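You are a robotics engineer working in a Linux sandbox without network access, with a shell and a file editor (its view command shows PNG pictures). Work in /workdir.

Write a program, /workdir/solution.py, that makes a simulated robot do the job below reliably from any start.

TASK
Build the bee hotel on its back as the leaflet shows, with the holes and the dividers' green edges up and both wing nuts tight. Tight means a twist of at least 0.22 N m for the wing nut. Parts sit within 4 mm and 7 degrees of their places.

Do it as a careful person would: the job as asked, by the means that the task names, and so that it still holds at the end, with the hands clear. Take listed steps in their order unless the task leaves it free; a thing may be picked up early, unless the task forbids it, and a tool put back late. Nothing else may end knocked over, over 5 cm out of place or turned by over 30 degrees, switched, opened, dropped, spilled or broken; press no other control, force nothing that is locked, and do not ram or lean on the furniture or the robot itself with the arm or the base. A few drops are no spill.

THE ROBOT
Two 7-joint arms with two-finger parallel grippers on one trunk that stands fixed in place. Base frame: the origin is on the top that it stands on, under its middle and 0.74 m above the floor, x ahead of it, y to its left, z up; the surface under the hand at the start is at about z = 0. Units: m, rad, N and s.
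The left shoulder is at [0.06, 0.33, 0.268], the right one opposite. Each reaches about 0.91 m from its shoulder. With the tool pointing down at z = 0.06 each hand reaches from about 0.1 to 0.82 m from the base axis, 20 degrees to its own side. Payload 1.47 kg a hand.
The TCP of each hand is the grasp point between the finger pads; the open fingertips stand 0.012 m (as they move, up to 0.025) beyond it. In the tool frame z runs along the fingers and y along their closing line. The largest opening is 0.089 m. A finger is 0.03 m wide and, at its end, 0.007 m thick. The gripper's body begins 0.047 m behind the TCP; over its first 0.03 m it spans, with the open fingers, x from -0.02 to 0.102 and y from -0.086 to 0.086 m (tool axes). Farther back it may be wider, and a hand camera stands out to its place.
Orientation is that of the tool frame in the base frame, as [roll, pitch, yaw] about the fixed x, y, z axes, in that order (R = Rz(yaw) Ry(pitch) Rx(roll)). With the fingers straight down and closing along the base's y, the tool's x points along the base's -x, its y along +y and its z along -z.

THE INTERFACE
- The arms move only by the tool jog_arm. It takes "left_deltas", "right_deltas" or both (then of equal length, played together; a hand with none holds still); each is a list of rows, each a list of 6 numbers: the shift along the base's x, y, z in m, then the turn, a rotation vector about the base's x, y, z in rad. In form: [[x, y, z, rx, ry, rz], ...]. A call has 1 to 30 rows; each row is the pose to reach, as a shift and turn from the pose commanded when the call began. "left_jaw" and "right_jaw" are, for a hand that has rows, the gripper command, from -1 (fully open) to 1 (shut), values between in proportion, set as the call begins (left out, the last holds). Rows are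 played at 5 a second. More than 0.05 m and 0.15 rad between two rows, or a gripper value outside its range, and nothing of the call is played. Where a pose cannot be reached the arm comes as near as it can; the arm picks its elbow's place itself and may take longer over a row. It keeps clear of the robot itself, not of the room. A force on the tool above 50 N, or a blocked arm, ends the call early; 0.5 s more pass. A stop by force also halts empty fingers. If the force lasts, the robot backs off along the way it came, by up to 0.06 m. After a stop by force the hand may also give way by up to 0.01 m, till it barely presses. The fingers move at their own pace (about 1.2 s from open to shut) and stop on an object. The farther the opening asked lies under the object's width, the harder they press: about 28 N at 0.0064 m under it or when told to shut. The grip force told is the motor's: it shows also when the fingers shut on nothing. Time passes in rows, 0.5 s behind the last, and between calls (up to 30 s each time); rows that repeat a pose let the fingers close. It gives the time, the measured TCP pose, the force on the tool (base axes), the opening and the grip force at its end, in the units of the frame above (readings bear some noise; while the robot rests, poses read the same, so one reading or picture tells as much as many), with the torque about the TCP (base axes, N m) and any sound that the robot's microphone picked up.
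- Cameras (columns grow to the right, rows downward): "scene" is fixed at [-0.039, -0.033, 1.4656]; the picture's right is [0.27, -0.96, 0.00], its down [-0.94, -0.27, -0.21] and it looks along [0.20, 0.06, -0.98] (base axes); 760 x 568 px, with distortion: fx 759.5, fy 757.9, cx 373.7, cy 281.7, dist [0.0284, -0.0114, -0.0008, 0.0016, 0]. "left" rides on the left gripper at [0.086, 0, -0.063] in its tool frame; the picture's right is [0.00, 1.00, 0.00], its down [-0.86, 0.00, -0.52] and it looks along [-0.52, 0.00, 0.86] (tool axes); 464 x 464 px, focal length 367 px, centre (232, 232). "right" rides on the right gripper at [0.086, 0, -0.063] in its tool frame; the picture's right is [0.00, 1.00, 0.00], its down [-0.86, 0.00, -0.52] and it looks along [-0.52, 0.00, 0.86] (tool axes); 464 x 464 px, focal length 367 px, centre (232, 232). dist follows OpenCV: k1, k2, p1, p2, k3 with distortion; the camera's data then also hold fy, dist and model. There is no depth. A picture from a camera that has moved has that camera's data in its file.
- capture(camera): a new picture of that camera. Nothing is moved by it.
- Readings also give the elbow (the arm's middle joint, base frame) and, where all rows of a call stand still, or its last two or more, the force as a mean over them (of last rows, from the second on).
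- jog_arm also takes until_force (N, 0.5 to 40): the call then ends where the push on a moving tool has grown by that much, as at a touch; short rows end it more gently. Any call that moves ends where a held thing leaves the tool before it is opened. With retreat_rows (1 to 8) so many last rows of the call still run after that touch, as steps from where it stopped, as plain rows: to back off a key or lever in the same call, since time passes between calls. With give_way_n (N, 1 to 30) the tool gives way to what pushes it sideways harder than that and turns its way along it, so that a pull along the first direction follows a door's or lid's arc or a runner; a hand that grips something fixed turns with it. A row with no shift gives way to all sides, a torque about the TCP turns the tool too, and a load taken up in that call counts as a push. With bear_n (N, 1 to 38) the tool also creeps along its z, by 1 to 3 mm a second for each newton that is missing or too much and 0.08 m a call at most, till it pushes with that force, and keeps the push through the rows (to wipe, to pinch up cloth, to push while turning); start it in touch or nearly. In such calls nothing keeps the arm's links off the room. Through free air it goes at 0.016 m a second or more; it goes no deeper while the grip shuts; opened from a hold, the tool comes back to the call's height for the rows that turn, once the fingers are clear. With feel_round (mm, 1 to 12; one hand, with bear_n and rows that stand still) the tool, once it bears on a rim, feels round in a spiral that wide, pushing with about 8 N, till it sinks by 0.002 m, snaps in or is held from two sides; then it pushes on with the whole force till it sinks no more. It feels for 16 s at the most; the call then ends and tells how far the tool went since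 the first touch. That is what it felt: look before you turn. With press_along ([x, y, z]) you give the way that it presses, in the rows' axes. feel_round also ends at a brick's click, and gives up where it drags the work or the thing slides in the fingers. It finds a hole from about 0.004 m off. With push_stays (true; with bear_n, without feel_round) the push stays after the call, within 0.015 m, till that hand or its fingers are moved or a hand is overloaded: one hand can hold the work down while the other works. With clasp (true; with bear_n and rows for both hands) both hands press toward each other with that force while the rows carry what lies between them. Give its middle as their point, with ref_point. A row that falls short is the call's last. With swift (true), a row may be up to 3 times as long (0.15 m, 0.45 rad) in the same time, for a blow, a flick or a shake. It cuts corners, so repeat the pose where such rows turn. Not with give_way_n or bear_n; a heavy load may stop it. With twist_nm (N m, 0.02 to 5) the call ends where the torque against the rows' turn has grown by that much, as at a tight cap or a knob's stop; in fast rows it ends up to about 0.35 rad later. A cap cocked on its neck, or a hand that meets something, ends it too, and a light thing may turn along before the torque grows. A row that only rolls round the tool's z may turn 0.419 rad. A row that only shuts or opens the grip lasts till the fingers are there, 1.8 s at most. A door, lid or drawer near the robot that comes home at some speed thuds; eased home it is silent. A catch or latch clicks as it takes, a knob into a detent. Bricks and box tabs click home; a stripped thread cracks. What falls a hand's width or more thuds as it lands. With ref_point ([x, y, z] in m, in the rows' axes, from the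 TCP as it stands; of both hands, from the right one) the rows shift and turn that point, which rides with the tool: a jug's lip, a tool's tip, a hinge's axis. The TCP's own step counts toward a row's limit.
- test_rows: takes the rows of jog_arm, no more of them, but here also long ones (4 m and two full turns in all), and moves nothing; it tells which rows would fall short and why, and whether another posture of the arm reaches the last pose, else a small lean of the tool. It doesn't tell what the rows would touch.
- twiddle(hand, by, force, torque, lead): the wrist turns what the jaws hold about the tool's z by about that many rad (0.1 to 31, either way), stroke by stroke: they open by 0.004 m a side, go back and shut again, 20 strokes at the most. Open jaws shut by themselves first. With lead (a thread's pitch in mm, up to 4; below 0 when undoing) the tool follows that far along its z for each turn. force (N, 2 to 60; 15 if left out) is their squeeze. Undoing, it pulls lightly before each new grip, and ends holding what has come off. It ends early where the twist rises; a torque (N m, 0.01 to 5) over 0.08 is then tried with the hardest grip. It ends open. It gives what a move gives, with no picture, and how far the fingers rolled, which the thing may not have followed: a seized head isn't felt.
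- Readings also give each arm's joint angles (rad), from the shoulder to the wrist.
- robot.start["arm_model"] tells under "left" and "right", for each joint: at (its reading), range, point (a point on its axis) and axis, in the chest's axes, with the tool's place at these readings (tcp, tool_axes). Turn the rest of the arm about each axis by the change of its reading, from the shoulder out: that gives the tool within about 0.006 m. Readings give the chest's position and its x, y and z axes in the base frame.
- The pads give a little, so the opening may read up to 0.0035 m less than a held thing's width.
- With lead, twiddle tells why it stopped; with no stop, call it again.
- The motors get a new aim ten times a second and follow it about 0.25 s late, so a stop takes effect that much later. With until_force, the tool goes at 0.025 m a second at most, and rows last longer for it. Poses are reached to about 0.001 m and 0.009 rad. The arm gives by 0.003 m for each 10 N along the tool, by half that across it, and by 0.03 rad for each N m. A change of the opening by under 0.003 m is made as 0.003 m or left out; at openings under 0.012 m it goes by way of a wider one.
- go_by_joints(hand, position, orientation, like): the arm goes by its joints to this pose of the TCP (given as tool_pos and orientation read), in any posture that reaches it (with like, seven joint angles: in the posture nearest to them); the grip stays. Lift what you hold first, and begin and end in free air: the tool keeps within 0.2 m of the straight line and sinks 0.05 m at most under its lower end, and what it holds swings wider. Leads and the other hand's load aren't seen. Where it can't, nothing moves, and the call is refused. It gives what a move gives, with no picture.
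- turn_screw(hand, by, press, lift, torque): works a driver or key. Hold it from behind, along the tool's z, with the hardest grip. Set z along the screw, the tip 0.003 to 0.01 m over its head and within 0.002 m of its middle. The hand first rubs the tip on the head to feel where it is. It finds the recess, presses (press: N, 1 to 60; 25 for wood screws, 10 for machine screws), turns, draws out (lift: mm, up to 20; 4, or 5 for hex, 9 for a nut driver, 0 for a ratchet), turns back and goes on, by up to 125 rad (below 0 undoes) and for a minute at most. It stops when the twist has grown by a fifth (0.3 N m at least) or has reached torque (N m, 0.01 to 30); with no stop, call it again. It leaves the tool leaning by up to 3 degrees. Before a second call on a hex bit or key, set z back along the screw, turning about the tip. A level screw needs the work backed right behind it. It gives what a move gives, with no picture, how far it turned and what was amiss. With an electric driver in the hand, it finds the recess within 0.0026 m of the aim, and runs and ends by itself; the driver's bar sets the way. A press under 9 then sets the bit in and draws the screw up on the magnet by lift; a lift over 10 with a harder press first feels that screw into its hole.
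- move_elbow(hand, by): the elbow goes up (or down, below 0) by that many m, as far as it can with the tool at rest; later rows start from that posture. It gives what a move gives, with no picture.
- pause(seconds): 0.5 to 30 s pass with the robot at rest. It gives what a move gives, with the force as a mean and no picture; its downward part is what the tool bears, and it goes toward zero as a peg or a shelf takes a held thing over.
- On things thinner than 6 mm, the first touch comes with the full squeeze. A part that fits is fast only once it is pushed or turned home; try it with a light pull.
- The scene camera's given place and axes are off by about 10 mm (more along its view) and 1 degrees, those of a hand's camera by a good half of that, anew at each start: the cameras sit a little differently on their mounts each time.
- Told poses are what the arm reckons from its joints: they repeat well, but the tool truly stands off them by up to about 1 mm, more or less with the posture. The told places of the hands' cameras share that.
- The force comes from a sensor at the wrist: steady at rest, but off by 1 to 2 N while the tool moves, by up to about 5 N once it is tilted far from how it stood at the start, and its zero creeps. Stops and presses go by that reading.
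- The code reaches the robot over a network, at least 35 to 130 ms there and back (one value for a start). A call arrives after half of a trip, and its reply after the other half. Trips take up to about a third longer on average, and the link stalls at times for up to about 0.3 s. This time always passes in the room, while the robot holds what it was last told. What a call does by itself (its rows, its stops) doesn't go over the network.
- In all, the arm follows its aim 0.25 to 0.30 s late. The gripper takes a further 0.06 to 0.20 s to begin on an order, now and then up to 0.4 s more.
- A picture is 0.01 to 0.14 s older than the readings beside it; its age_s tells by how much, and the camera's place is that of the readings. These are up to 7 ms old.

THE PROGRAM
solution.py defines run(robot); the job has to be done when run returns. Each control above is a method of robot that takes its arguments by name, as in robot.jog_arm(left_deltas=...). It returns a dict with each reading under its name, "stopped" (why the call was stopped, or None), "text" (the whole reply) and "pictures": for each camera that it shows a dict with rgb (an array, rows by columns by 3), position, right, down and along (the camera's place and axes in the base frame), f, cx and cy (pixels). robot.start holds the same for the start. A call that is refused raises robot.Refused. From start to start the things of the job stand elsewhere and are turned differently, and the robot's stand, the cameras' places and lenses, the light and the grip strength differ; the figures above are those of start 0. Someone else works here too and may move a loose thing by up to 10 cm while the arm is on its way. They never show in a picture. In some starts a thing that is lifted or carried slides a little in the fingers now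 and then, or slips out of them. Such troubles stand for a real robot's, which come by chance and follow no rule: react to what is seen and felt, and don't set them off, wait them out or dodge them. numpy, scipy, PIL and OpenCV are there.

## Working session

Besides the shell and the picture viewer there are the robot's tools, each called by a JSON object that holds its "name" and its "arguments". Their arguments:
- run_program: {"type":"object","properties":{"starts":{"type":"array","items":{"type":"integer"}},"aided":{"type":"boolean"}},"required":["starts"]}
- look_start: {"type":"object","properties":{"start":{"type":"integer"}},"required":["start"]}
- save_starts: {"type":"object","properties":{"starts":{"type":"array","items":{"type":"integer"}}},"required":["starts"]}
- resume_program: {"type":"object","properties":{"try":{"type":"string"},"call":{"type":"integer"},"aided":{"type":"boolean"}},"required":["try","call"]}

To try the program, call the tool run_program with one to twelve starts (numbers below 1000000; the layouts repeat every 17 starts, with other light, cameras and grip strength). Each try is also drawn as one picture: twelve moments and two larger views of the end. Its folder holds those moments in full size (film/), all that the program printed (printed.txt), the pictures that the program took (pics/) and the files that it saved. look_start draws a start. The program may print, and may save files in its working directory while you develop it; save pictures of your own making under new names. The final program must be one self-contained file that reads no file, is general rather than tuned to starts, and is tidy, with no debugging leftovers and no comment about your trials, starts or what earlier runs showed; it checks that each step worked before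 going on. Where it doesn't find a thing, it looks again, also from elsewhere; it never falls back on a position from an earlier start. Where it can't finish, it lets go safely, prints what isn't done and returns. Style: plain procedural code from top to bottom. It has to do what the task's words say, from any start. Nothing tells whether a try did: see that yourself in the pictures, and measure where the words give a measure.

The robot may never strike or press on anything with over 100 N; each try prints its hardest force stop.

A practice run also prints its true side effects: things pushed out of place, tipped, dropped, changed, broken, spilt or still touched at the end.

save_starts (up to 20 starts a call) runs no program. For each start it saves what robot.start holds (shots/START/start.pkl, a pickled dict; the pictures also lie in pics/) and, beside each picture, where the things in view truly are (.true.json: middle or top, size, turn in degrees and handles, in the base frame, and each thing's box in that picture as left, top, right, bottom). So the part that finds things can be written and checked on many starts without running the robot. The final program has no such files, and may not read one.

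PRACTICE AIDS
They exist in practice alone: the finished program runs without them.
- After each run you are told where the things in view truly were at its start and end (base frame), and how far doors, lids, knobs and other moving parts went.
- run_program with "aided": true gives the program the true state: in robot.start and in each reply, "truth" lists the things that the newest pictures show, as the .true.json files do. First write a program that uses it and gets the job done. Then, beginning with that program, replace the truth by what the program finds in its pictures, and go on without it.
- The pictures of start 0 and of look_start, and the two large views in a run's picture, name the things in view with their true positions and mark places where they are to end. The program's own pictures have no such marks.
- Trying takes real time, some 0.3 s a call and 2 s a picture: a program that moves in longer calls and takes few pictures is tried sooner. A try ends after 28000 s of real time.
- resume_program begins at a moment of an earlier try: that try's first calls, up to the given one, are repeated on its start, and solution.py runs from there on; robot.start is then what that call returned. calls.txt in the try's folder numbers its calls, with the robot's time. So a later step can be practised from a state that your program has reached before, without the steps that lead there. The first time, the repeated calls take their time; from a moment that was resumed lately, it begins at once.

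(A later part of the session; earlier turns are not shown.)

View /workdir/tmp/a.png

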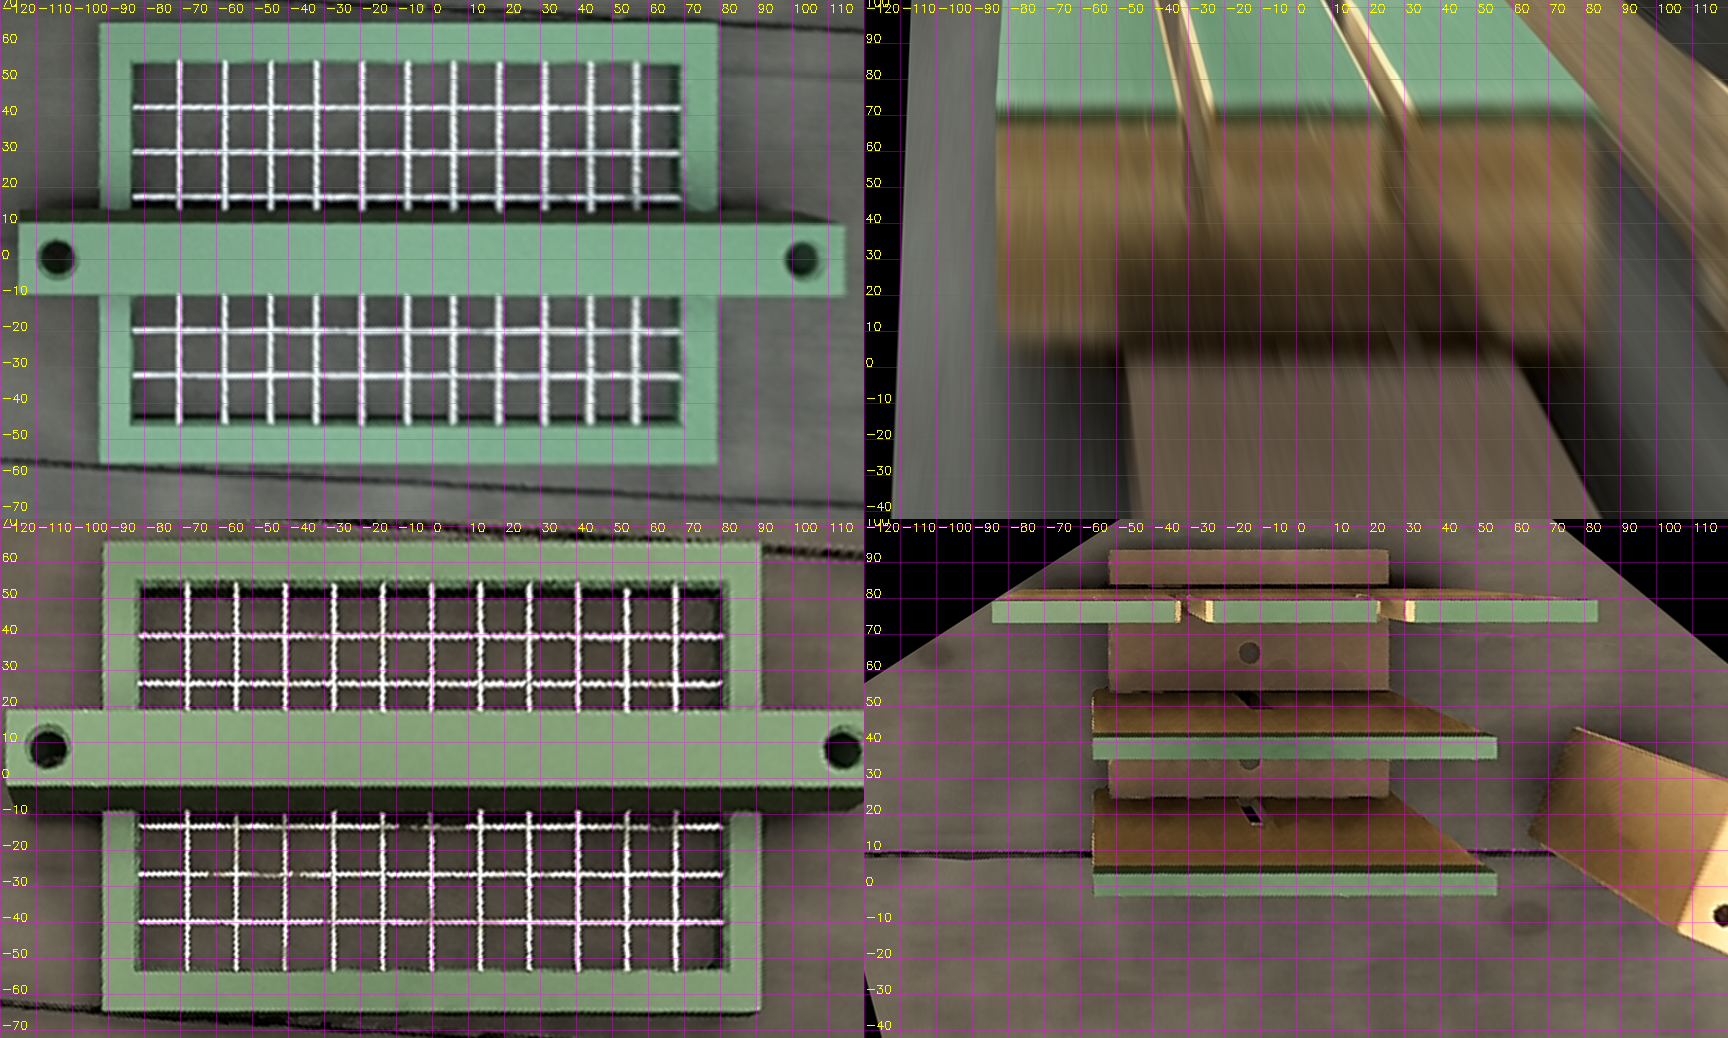

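View /workdir/tmp/b.png

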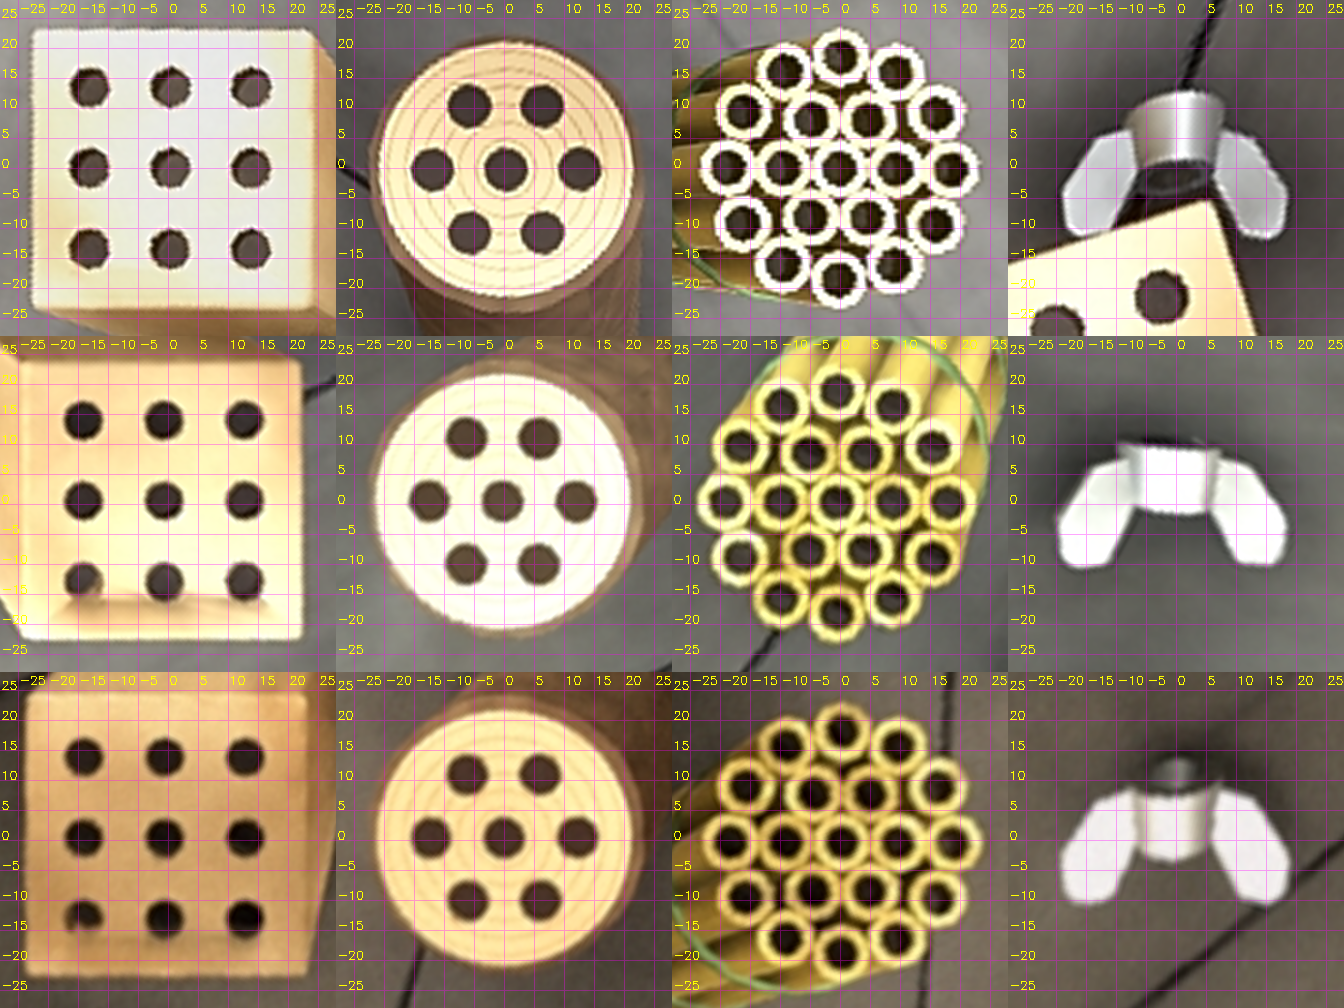

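```bash
cd /workdir; ls -la . src dev runs; cat src/00_head.py src/10_shapes.py
```

```text
.:
total 48
drwxr-xr-x  9 agent agent  4096 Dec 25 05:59 .
drwxr-xr-x 22 root  root   4096 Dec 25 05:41 ..
drwxr-xr-x  2 agent agent  4096 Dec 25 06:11 dev
drwxr-xr-x  2 agent agent  4096 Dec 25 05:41 pics
drwxr-xr-x 15 agent agent  4096 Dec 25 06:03 runs
drwxr-xr-x 19 agent agent  4096 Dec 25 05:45 shots
-rw-r--r--  1 agent agent 11409 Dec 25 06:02 solution.py
drwxr-xr-x  2 agent agent  4096 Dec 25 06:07 src
drwxr-xr-x  3 agent agent  4096 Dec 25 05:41 start0
drwxr-xr-x  2 agent agent  4096 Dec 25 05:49 tmp

dev:
total 92
drwxr-xr-x 2 agent agent  4096 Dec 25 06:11 .
drwxr-xr-x 9 agent agent  4096 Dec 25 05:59 ..
-rw-r--r-- 1 agent agent  1970 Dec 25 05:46 base.py
-rw-r--r-- 1 agent agent   532 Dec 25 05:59 build.py
-rw-r--r-- 1 agent agent  6851 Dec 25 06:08 casedims.pkl
-rw-r--r-- 1 agent agent  6902 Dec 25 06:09 casedims2.pkl
-rw-r--r-- 1 agent agent  2407 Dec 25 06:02 collect.py
-rw-r--r-- 1 agent agent  5454 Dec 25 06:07 dims.py
-rw-r--r-- 1 agent agent  2035 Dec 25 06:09 dims2.py
-rw-r--r-- 1 agent agent  1961 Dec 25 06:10 dims3.py
-rw-r--r-- 1 agent agent 22669 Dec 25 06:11 lib.py
-rw-r--r-- 1 agent agent  1364 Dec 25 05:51 ortho.py
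-rw-r--r-- 1 agent agent  1666 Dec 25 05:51 sfm.py
-rw-r--r-- 1 agent agent   610 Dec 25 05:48 sheet.py
-rw-r--r-- 1 agent agent  3278 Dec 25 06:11 tools.py

runs:
total 60
drwxr-xr-x 15 agent agent 4096 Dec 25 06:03 .
drwxr-xr-x  9 agent agent 4096 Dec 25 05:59 ..
drwxr-xr-x  3 agent agent 4096 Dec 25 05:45 002_start1
drwxr-xr-x  4 agent agent 4096 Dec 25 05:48 003_start2
drwxr-xr-x  4 agent agent 4096 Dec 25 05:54 004_start2
drwxr-xr-x  4 agent agent 4096 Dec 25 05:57 005_start13
drwxr-xr-x  4 agent agent 4096 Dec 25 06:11 006_start0
drwxr-xr-x  4 agent agent 4096 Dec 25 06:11 007_start1
drwxr-xr-x  4 agent agent 4096 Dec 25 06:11 007_start2
drwxr-xr-x  4 agent agent 4096 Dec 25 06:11 007_start3
drwxr-xr-x  4 agent agent 4096 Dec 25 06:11 007_start4
drwxr-xr-x  4 agent agent 4096 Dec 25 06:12 007_start5
drwxr-xr-x  4 agent agent 4096 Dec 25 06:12 007_start6
drwxr-xr-x  4 agent agent 4096 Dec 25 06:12 007_start7
drwxr-xr-x  4 agent agent 4096 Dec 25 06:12 007_start8

src:
total 40
drwxr-xr-x 2 agent agent 4096 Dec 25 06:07 .
drwxr-xr-x 9 agent agent 4096 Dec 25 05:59 ..
-rw-r--r-- 1 agent agent 2738 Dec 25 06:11 00_head.py
-rw-r--r-- 1 agent agent 4111 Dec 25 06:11 10_shapes.py
-rw-r--r-- 1 agent agent 9534 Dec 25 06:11 20_vision.py
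-rw-r--r-- 1 agent agent 6286 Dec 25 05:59 30_motion.py
"""Build the bee hotel: dividers, blocks, logs, cane bundles, mesh guard and two wing nuts.

Lengths are in metres and angles in radians. A pose is a 4 x 4 matrix in the base frame.
"""
import cv2
import numpy as np
from scipy.optimize import least_squares
from scipy.spatial.transform import Rotation
import pickle, time, traceback  #DEV

PI = np.pi
MM = 0.001
HANDS = ('left', 'right')
SHOULDER = {'left': np.array([0.06, 0.33, 0.268]), 'right': np.array([0.06, -0.33, 0.268])}
SIDE = {'left': 1, 'right': -1}
FULL_OPENING = 0.0888
CAMERA = np.array([[0, -0.855931, -0.51709, 0.0862], [1, 0, 0, 0], [0, -0.51709, 0.855931, -0.0625], [0, 0, 0, 1]])

state = {}


class Trouble(Exception):
    """A step didn't work out."""


def log(*a):  #DEV
    a = [np.round(x, 4) if isinstance(x, (np.ndarray, float, np.floating)) else x for x in a]  #DEV
    if 'reading' not in state or state.get('offline'):  #DEV
        return print(*a) if state.get('verbose') else None  #DEV
    with open('log.txt', 'a') as f:  #DEV
        print('%d %.0fs' % (state.get('calls', 0), state['reading']['time']), *a, file=f)  #DEV


# ---------------------------------------------------------------- poses

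def wrap(angle, period=2 * PI):
    return (angle + period / 2) % period - period / 2


def norm(v):
    return float(np.linalg.norm(v))


def rigid(position=(0, 0, 0), turn=(0, 0, 0)):
    pose = np.eye(4)
    pose[:3, :3] = Rotation.from_rotvec(turn).as_matrix()
    pose[:3, 3] = position
    return pose


def flat(x, y, yaw, z=0.0):
    return rigid((x, y, z), (0, 0, yaw))


def inverse(pose):
    return np.linalg.inv(pose)


def apply(pose, points):
    return np.asarray(points) @ pose[:3, :3].T + pose[:3, 3]


def yaw_of(pose):
    return float(np.arctan2(pose[1, 0], pose[0, 0]))


def turn_of(pose):
    return Rotation.from_matrix(pose[:3, :3]).as_rotvec()


def shifted(pose, shift):
    return rigid(shift) @ pose


def at_height(pose, z):
    return shifted(pose, (0, 0, z - pose[2, 3]))


def tool_pose(position, heading, tilt=0.0):
    """Fingers down with the camera on the heading's side; a tilt swings the fingers that way."""
    return rigid(position, (0, 0, heading)) @ rigid(turn=(PI, 0, 0)) @ rigid(turn=(0, tilt, 0))


def lean_and_heading(pose):
    """Split a tool's orientation into a lean from the vertical and a heading."""
    axis = np.cross([0, 0, -1.0], pose[:3, 2])
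    lean = axis * np.arctan2(norm(axis), -pose[2, 2]) / max(norm(axis), 1e-9)
    return lean, yaw_of(rigid(turn=-lean) @ pose)


def azimuth(hand, position):
    return float(np.arctan2(position[1] - SHOULDER[hand][1], position[0] - SHOULDER[hand][0]))


def radius(hand, position):
    return norm(np.asarray(position)[:2] - SHOULDER[hand][:2])


# ---------------------------------------------------------------- the parts' shapes (given in mm)

def prism(outline, bottom, top):
    """A convex upright solid as planes; inside, every plane gives a value below zero."""
    outline = np.array(outline, float) * MM
    along = np.roll(outline, -1, 0) - outline
    normals = np.c_[along[:, 1], -along[:, 0]] / np.linalg.norm(along, axis=1)[:, None]
    normals *= np.sign(np.sum(normals * (outline - outline.mean(0)), 1))[:, None]
    sides = np.c_[normals, np.zeros(len(normals)), -np.sum(normals * outline, 1)]
    return np.vstack([sides, [0, 0, 1, -top * MM], [0, 0, -1, bottom * MM]])


def rectangle(x0, x1, y0, y1):
    return [(x0, y0), (x1, y0), (x1, y1), (x0, y1)]


def circle(x, y, r, count=16):
    return [(x + r * np.cos(a), y + r * np.sin(a)) for a in np.arange(count) * 2 * PI / count]


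def box(x0, x1, y0, y1, z0, z1):
    return prism(rectangle(x0, x1, y0, y1), z0, z1)


def loop(outline, z):
    return [((*a, z), (*b, z)) for a, b in zip(outline, outline[1:] + outline[:1])]


def uprights(outline, z0, z1):
    return [((*a, z0), (*a, z1)) for a in outline]


def make_shape(solids, lines, spacing=3.0):
    """Solids that hide things, and points with tangents along the edges that show in a picture."""
    points, tangents = [], []
    for a, b in np.array(lines, float):
        count = max(1, int(norm(b - a) / spacing))
        points.append(a + np.outer((np.arange(count) + 0.5) / count, b - a))
        tangents.append(np.tile((b - a) / norm(b - a), (count, 1)))
    return {'solids': solids, 'points': np.vstack(points) * MM, 'tangents': np.vstack(tangents)}


def placed(solids, pose):
    return [planes @ inverse(pose) for planes in solids]


def fingertip(width):
    """How far the fingers reach beyond the TCP; they swing on links as they shut."""
    return -0.0298 + np.sqrt(0.055 ** 2 - (width / 2 - 0.009) ** 2)


def finger_solids(width):
    half, tip = width / 2 / MM, fingertip(width) / MM
    return [box(-17.5, 17.5, s * (half - 1.0), s * (half + thick), tip - 90, end)
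            for s in (1, -1) for thick, end in ((11, tip + 1.5), (34, tip - 22))]


RIM, FLOOR, STUD_X, STUD_TOP = 74 * MM, 8 * MM, 104 * MM, 105 * MM


def case_shape(inner_edges):
    """The case on its back. Its origin is on the table under the middle of the cells; y points to the roof."""
    rim = rectangle(-92.9, 92.9, -64.7, 64.7)
    solids = [box(-92.9, 92.9, 53, 64.7, 0, 74.4), box(-92.9, 92.9, -64.7, -53, 0, 74.4),
              prism([(-93, 65), (93, 65), (0, 117)], 0, 70.4)]
    lines = loop(rim, 74.4) + loop([(92.9, 57), rim[1], rim[0], (-92.9, 57)], 0)[:3] + uprights(rim[:2], 3, 71)
    lines += loop(circle(0, 87.5, 8.8, 20), 70.4)
    for s in (1, -1):
        post = rectangle(s * 92.9, s * 114.9, -13.9, 13.9)
        roof = [(0, 127.5), (s * 110.2, 65.8), (s * 105.8, 57.8), (0, 117)]
        solids += [box(s * 81, s * 92.9, -64.7, 64.7, 0, 74.4), prism(post, 0, 80.2), prism(roof, 0, 82.1),
                   prism(circle(s * 104, 0, 3.3, 8), 0, 104.4)]
        lines += loop(post, 80.2) + uprights(post[1:3], 3, 77) + loop(circle(s * 104, 0, 3.3, 10), 104.4)
        lines += loop(roof, 82.1)[:3] + loop(roof, 0)[:2] + uprights(roof[1:3], 3, 80)
        lines.append(((s * 5, 114.2, 70.4), (s * 85, 69.4, 70.4)))
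        if inner_edges:
            lines += [((a, s * 53, 73.8), (b, s * 53, 73.8)) for a, b in ((-77, -34), (-22, 22), (34, 77))]
            lines += [((s * 81.1, a, 73.8), (s * 81.1, b, 73.8)) for a, b in ((-49, -6), (6, 49))]
            lines += uprights([(s * 81.1, 4.1), (s * 81.1, -4.1)] + [(x, s * 53) for x in (-32, -23.7, 23.7, 32)], 20, 68)
    return make_shape(solids, lines)


def fingers_shape(width):
    """The lower and the far edge of each finger pad, in the tool's frame."""
    tip = fingertip(width) / MM - 0.9
    return make_shape([], [edge for y in (width / 2 / MM, -width / 2 / MM) for edge in
                           (((-11, y, tip), (11, y, tip)), ((-14.5, y, tip - 3), (-14.5, y, tip - 17)))], 1.0)


EMPTY_CASE, FILLED_CASE = case_shape(True), case_shape(False)
```

```bash
cd /workdir; cat src/20_vision.py src/30_motion.py
```

```text
# ---------------------------------------------------------------- pictures

def make_view(picture, hand, tool, width):
    """A hand's picture with the tool's pose; the camera's axes are told more finely than the tool's."""
    left, _, right = np.linalg.svd(np.array([picture['right'], picture['down'], picture['along']]).T)
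    tool = rigid(tool[:3, 3])
    tool[:3, :3] = left @ right @ CAMERA[:3, :3].T
    image = cv2.GaussianBlur(picture['rgb'].astype(np.float32), (0, 0), 0.6)
    return {'image': image, 'hand': hand, 'tool': tool, 'width': width,
            'focal': picture['f'], 'centre': np.array([picture['cx'], picture['cy']]) - 0.5}


def camera_of(view):
    return view['tool'] @ state['mount'][view['hand']]


def project(view, points, camera=None):
    seen = apply(inverse(camera_of(view) if camera is None else camera), points)
    return view['centre'] + view['focal'] * seen[..., :2] / np.maximum(seen[..., 2:], 0.005)


def pixel_rays(view, pixels):
    camera = camera_of(view)
    pixels = (np.asarray(pixels, float) - view['centre']) / view['focal']
    return camera[:3, 3], np.concatenate([pixels, np.ones_like(pixels[..., :1])], -1) @ camera[:3, :3].T


def on_level(view, pixels, z):
    origin, rays = pixel_rays(view, pixels)
    return origin + rays * (z - origin[2]) / np.minimum(rays[..., 2:], -0.02)


def sample(image, pixels):
    pixels = np.asarray(pixels, np.float32)
    return cv2.remap(image, pixels[..., 0], pixels[..., 1], cv2.INTER_LINEAR, borderMode=cv2.BORDER_REPLICATE)


def hidden(origin, points, solids):
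    """Which points lie behind one of the solids, as seen from the origin."""
    result = np.zeros(len(points), bool)
    for planes in solids:
        height = planes[:, :3] @ origin + planes[:, 3] + 0.2 * MM
        slope = (points - origin) @ planes[:, :3].T
        share = -height / np.where(np.abs(slope) < 1e-12, 1e-12, slope)
        enter = np.max(np.where(slope <= -1e-12, share, 0), 1)
        leave = np.min(np.where(slope > -1e-12, share, 1), 1)
        result |= enter < leave
    return result


def in_sight(view, points, solids=(), border=3):
    pixels = project(view, points)
    size = np.array(view['image'].shape[1::-1])
    fingers = placed(finger_solids(view['width']), view['tool']) if view['width'] is not None else []
    inside = np.all((pixels > border) & (pixels < size - 1 - border), 1)
    return inside & ~hidden(camera_of(view)[:3, 3], points, fingers + list(solids))


# ---------------------------------------------------------------- fitting shapes to edges

def edge_profiles(view, shape, pose, span, blockers):
    """Edge strength across each visible edge of the shape, in half pixels up to span to both sides."""
    points = apply(pose, shape['points'])
    keep = in_sight(view, points, placed(shape['solids'], pose) + list(blockers))
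    pixels = project(view, points)
    along = project(view, apply(pose, shape['points'] + shape['tangents'] * MM)) - pixels
    length = np.linalg.norm(along, axis=1)
    keep &= length > 0.3 * np.median(length)
    if keep.sum() < 4:
        return None
    pixels, along = pixels[keep], along[keep] / length[keep, None]
    across = along[:, ::-1] * [1, -1]
    offsets = np.arange(-2 * span - 2, 2 * span + 3) / 2
    grid = pixels[:, None] + across[:, None] * offsets[None, :, None]
    colours = sum(sample(view['image'], grid + along[:, None] * s) for s in (-1, 0, 1)) / 3
    strength = np.linalg.norm(colours[:, 2:] - colours[:, :-2], axis=2)
    return {'view': view, 'index': np.flatnonzero(keep), 'points': shape['points'][keep], 'pixels': pixels,
            'across': across, 'offsets': offsets[1:-1], 'strength': strength}


def pick_edges(profile, span):
    """Take the strong edge nearest to where each point is expected."""
    strength, offsets = profile['strength'], profile['offsets'][1:-1]
    before, here, after = strength[:, :-2], strength[:, 1:-1], strength[:, 2:]
    merit = np.where((here >= before) & (here > after), here, 0) * np.exp(-(offsets / span) ** 2)
    rows, best = np.arange(len(here)), merit.argmax(1)
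    before, here, after = before[rows, best], here[rows, best], after[rows, best]
    profile['miss'] = offsets[best] + 0.25 * (after - before) / np.maximum(2 * here - before - after, 1e-6)
    profile['weight'] = np.clip((here - 3) / 15, 0, 1) * (merit[rows, best] > 0)
    profile['target'] = np.sum(profile['pixels'] * profile['across'], 1) + profile['miss']
    return profile


def edge_misses(profile, pose, camera=None):
    pixels = project(profile['view'], apply(pose, profile['points']), camera)
    return np.sum(pixels * profile['across'], 1) - profile['target']


def robust_step(misses, weights, scales, softness):
    """One robust least-squares solution; scales hold each unknown near zero."""
    count = len(scales)
    start = misses(np.zeros(count))
    slopes = np.stack([(misses(step * 1e-5) - start) / 1e-5 for step in np.eye(count)], 1)
    change = np.zeros(count)
    for _ in range(8):
        weight = weights / (1 + ((start + slopes @ change) / softness) ** 2) ** 2
        normal = slopes.T @ (slopes * weight[:, None]) + np.diag(1 / np.asarray(scales) ** 2)
        change = -np.linalg.solve(normal, slopes.T @ (weight * start))
    return change


def nudged(pose, axes, amounts):
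    """The pose shifted along (0 to 2) and turned about (3 to 5) its own axes."""
    change = np.zeros(6)
    change[list(axes)] = amounts
    return pose @ rigid(change[:3], change[3:])


def search_pose(views, shape, pose, ranges, blockers=()):
    """Try a grid of small changes, given as {axis: (reach, step)}, and keep the best match."""
    axes = list(ranges)
    steps = [np.arange(-round(reach / step), round(reach / step) + 1) * step for reach, step in ranges.values()]
    grid = np.stack(np.meshgrid(*steps), -1).reshape(-1, len(axes))
    score = np.zeros(len(grid))
    for view in views:
        profile = edge_profiles(view, shape, pose, 40, blockers)
        if profile is None:
            continue
        profile['target'] = np.sum(profile['pixels'] * profile['across'], 1)
        slopes = np.stack([edge_misses(profile, nudged(pose, [a], 1e-5)) / 1e-5 for a in axes])
        merit = np.tanh(np.maximum(profile['strength'] - 3, 0) / 25).astype(np.float32)
        merit = cv2.GaussianBlur(merit, (9, 1), 1.5) - 0.7 * cv2.blur(merit, (21, 1))
        columns = np.clip(np.rint(2 * grid @ slopes).astype(int) + merit.shape[1] // 2, 0, merit.shape[1] - 1)
        score += merit[np.arange(len(merit)), columns].sum(1)
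    score -= 1e-3 * np.sum((grid / [reach for reach, _ in ranges.values()]) ** 2, 1)
    return nudged(pose, axes, grid[score.argmax()])


def fit_pose(views, shape, pose, axes, blockers=(), spans=(3, 2, 2)):
    """Refine the pose along the given axes. Also returns the share of points that lie on an edge."""
    share = 0.0
    for span in spans:
        profiles = [edge_profiles(view, shape, pose, span, blockers) for view in views]
        profiles = [pick_edges(p, span) for p in profiles if p is not None]
        if not profiles:
            return pose, 0.0
        weights = np.concatenate([p['weight'] for p in profiles])

        def misses(change):
            return np.concatenate([edge_misses(p, nudged(pose, axes, change)) for p in profiles])

        change = robust_step(misses, weights, [0.004 if a < 3 else 0.08 for a in axes], span * 0.7)
        share = float(np.sum(weights * (np.abs(misses(change)) < 1.0)) / max(len(weights), 20))
        pose = nudged(pose, axes, change)
    return pose, share


def calibrate_camera(views, case):
    """Find where the camera truly sits on its hand, from views of the case and of the open fingers."""
    hand = views[0]['hand']
    state['mount'][hand] = CAMERA
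    fingers = fingers_shape(views[0]['width'])
    bare = [dict(view, tool=np.eye(4), width=None) for view in views]
    first = []
    for view in views:
        pose = search_pose([view], EMPTY_CASE, case, {0: (0.022, 0.0015), 1: (0.022, 0.0015), 2: (0.012, 0.004), 5: (0.04, 0.02)})
        pose, share = fit_pose([view], EMPTY_CASE, pose, range(6), spans=(4, 3, 2))
        if share > 0.55:
            first.append(pick_edges(edge_profiles(view, EMPTY_CASE, pose, 2, ()), 2))
    if len(first) < 3:
        raise Trouble('the case is not seen well enough to check the %s camera' % hand)
    for softness, finger_span in ((20, 0), (6, 0), (2, 0), (2, 6), (2, 3), (1.5, 2)):
        on_case = first if softness > 2 else [pick_edges(edge_profiles(p['view'], EMPTY_CASE, case, 2, ()), 2) for p in first]
        on_fingers = [edge_profiles(view, fingers, np.eye(4), finger_span, ()) for view in bare if finger_span]
        on_fingers = [pick_edges(p, finger_span) for p in on_fingers if p is not None]
        slack = softness / max(finger_span, softness)

        def misses(change):
            mount = nudged(state['mount'][hand], range(6), change[:6])
            pose = nudged(case, (0, 1, 5), change[6:])
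            return np.concatenate([edge_misses(p, pose, p['view']['tool'] @ mount) for p in on_case]
                                  + [edge_misses(p, np.eye(4), mount) * slack for p in on_fingers])

        weights = np.concatenate([p['weight'] for p in on_case] + [4 * p['weight'] for p in on_fingers])
        change = robust_step(misses, weights, [0.01] * 3 + [0.02] * 3 + [0.02, 0.02, 0.1], softness)
        state['mount'][hand] = nudged(state['mount'][hand], range(6), change[:6])
        case = nudged(case, (0, 1, 5), change[6:])
    return case


# ---------------------------------------------------------------- moving

def call(name, **arguments):
    state['calls'] = state.get('calls', 0) + 1  #DEV
    reply = getattr(state['robot'], name)(**arguments)
    if 'left_tool_pos' in reply:
        state['reading'] = reply
    if reply.get('truth'):  #DEV
        state['truth'] = reply['truth']  #DEV
    if reply.get('stopped'):  #DEV
        log('   stop:', reply['stopped'][:110])  #DEV
    return reply


def measured(hand):
    pose = rigid(state['reading'][hand + '_tool_pos'])
    pose[:3, :3] = Rotation.from_euler('xyz', state['reading'][hand + '_orientation']).as_matrix()
    return pose


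def opening(hand):
    return state['reading'][hand + '_width']


def force(hand):
    return np.array(state['reading'][hand + '_contact_force'])


def jaw_for(width):
    return float(np.clip(1 - 2 * width / FULL_OPENING, -1, 1))


def rows_for(hand, poses):
    """Absolute poses as rows: shifts and turns from the commanded pose."""
    start = state['aim'][hand]
    rows, before = [], np.zeros(3)
    for pose in poses:
        turn = turn_of(pose @ inverse(start))
        if norm(turn) > 1e-6:
            other = turn * (1 - 2 * PI / norm(turn))
            turn = min((turn, other), key=lambda t: norm(t - before))
        before = turn
        rows.append([float(v) for v in np.r_[pose[:3, 3] - start[:3, 3], turn]])
    return rows


def play(hand, poses, width=None, **options):
    """Run through the poses. Returns why the arm stopped, or None where it got to the end."""
    while poses:
        turns = np.cumsum([norm(turn_of(b @ inverse(a)))
                           for a, b in zip([state['aim'][hand]] + poses[:29], poses[:30])])
        count = max(1, int(np.sum(turns < 2.9)))
        part, poses = poses[:count], poses[count:]
        arguments = dict(options, **{hand + '_deltas': rows_for(hand, part)})
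        if width is not None:
            arguments[hand + '_jaw'] = jaw_for(width)
        stopped = call('jog_arm', **arguments)['stopped']
        miss = inverse(part[-1]) @ measured(hand)
        if not stopped and (norm(miss[:3, 3]) > 0.012 or norm(turn_of(miss)) > 0.06):
            stopped = 'fell short'
            log('   fell short', miss[:3, 3], turn_of(miss), state['reading'][hand + '_joint angles'])  #DEV
        if stopped or 'bear_n' in options or 'give_way_n' in options:
            state['aim'][hand] = measured(hand)
        else:
            state['aim'][hand] = part[-1]
        if stopped:
            return stopped
    return None


def line(start, end, step=0.04, turn_step=0.13):
    shift, turn = end[:3, 3] - start[:3, 3], turn_of(end @ inverse(start))
    count = int(max(1, np.ceil(norm(shift) / step), np.ceil(norm(turn) / turn_step)))
    poses = []
    for share in np.arange(1, count + 1) / count:
        pose = rigid(turn=turn * share) @ start
        pose[:3, 3] = start[:3, 3] + shift * share
        poses.append(pose)
    return poses


def move(hand, end, step=0.03, rest=1, **options):
    return play(hand, line(state['aim'][hand], end, step) + [end] * rest, **options)


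def set_opening(hand, width):
    """Open or shut the fingers where they are, and wait till they have stopped."""
    for _ in range(3):
        before = opening(hand)
        play(hand, [state['aim'][hand]], width=width)
        if abs(opening(hand) - before) < 0.5 * MM or abs(opening(hand) - width) < 1 * MM:
            break
    return opening(hand)


def wrist_roll(hand, pose):
    """How far the last joint stands from its middle at this pose, roughly."""
    lean, heading = lean_and_heading(pose)
    return wrap(heading - azimuth(hand, apply(pose, (0, 0, -0.247))))


def swing(hand, start, end, roll):
    """Poses from start to end that pass outside the arm's column and don't wind the wrist up."""
    (lean0, heading0), (lean1, heading1) = lean_and_heading(start), lean_and_heading(end)
    wrists = [apply(pose, (0, 0, -0.247)) for pose in (start, end)]
    wanted = wrist_roll(hand, end) - roll + azimuth(hand, wrists[1]) - azimuth(hand, wrists[0])
    turn = wanted + wrap(heading1 - heading0 - wanted)
    nearest = min(0.3, radius(hand, start[:3, 3]), radius(hand, end[:3, 3]))
    count = int(max(1, np.ceil(norm(end[:3, 3] - start[:3, 3]) / 0.04),
                    np.ceil(np.hypot(turn, norm(lean1 - lean0)) / 0.13)))
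    poses = [start]
    for share in np.arange(1, count + 1) / count:
        position = start[:3, 3] * (1 - share) + end[:3, 3] * share
        centre = SHOULDER[hand][:2]
        position[:2] = centre + (position[:2] - centre) * max(1, nearest / radius(hand, position))
        pose = rigid(position, lean0 * (1 - share) + lean1 * share) @ tool_pose((0, 0, 0), heading0 + turn * share)
        poses += line(poses[-1], pose, 0.048, 0.145)
    return poses[1:]


def present_roll(hand):
    joint = SIDE[hand] * state['reading'][hand + '_joint angles'][6]
    return joint + wrap(wrist_roll(hand, state['aim'][hand]) - joint)


def in_reach(hand, poses):
    """Ask the robot whether the arm can follow these poses from where it stands."""
    picked = sorted(set(np.linspace(0, len(poses) - 1, min(len(poses), 28)).round().astype(int)))
    rows = rows_for(hand, poses)
    try:
        reply = call('test_rows', **{hand + '_deltas': [rows[i] for i in picked]})
    except state['robot'].Refused as e:
        log('   test refused', str(e)[:150])  #DEV
        return False
    if 'fall short' in reply['text']:  #DEV
        log('   test:', poses[-1][:3, 3], reply['text'][reply['text'].find('('):][:130])  #DEV
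    return 'fall short' not in reply['text']


def by_joints(hand, pose):
    """Go to a pose high in free air, in an easy posture."""
    like = [-SIDE[hand] * azimuth(hand, pose[:3, 3]), -0.2, 0, 1.9, 0, 1.4, SIDE[hand] * wrist_roll(hand, pose)]
    angles = Rotation.from_matrix(pose[:3, :3]).as_euler('xyz')
    try:
        stopped = call('go_by_joints', hand=hand, position=[float(v) for v in pose[:3, 3]],
                       orientation=[float(v) for v in angles], like=[float(v) for v in like])['stopped']
    except state['robot'].Refused as e:
        log('   by_joints refused', str(e)[:150])  #DEV
        return False
    state['aim'][hand] = measured(hand) if stopped else pose
    return not stopped
```

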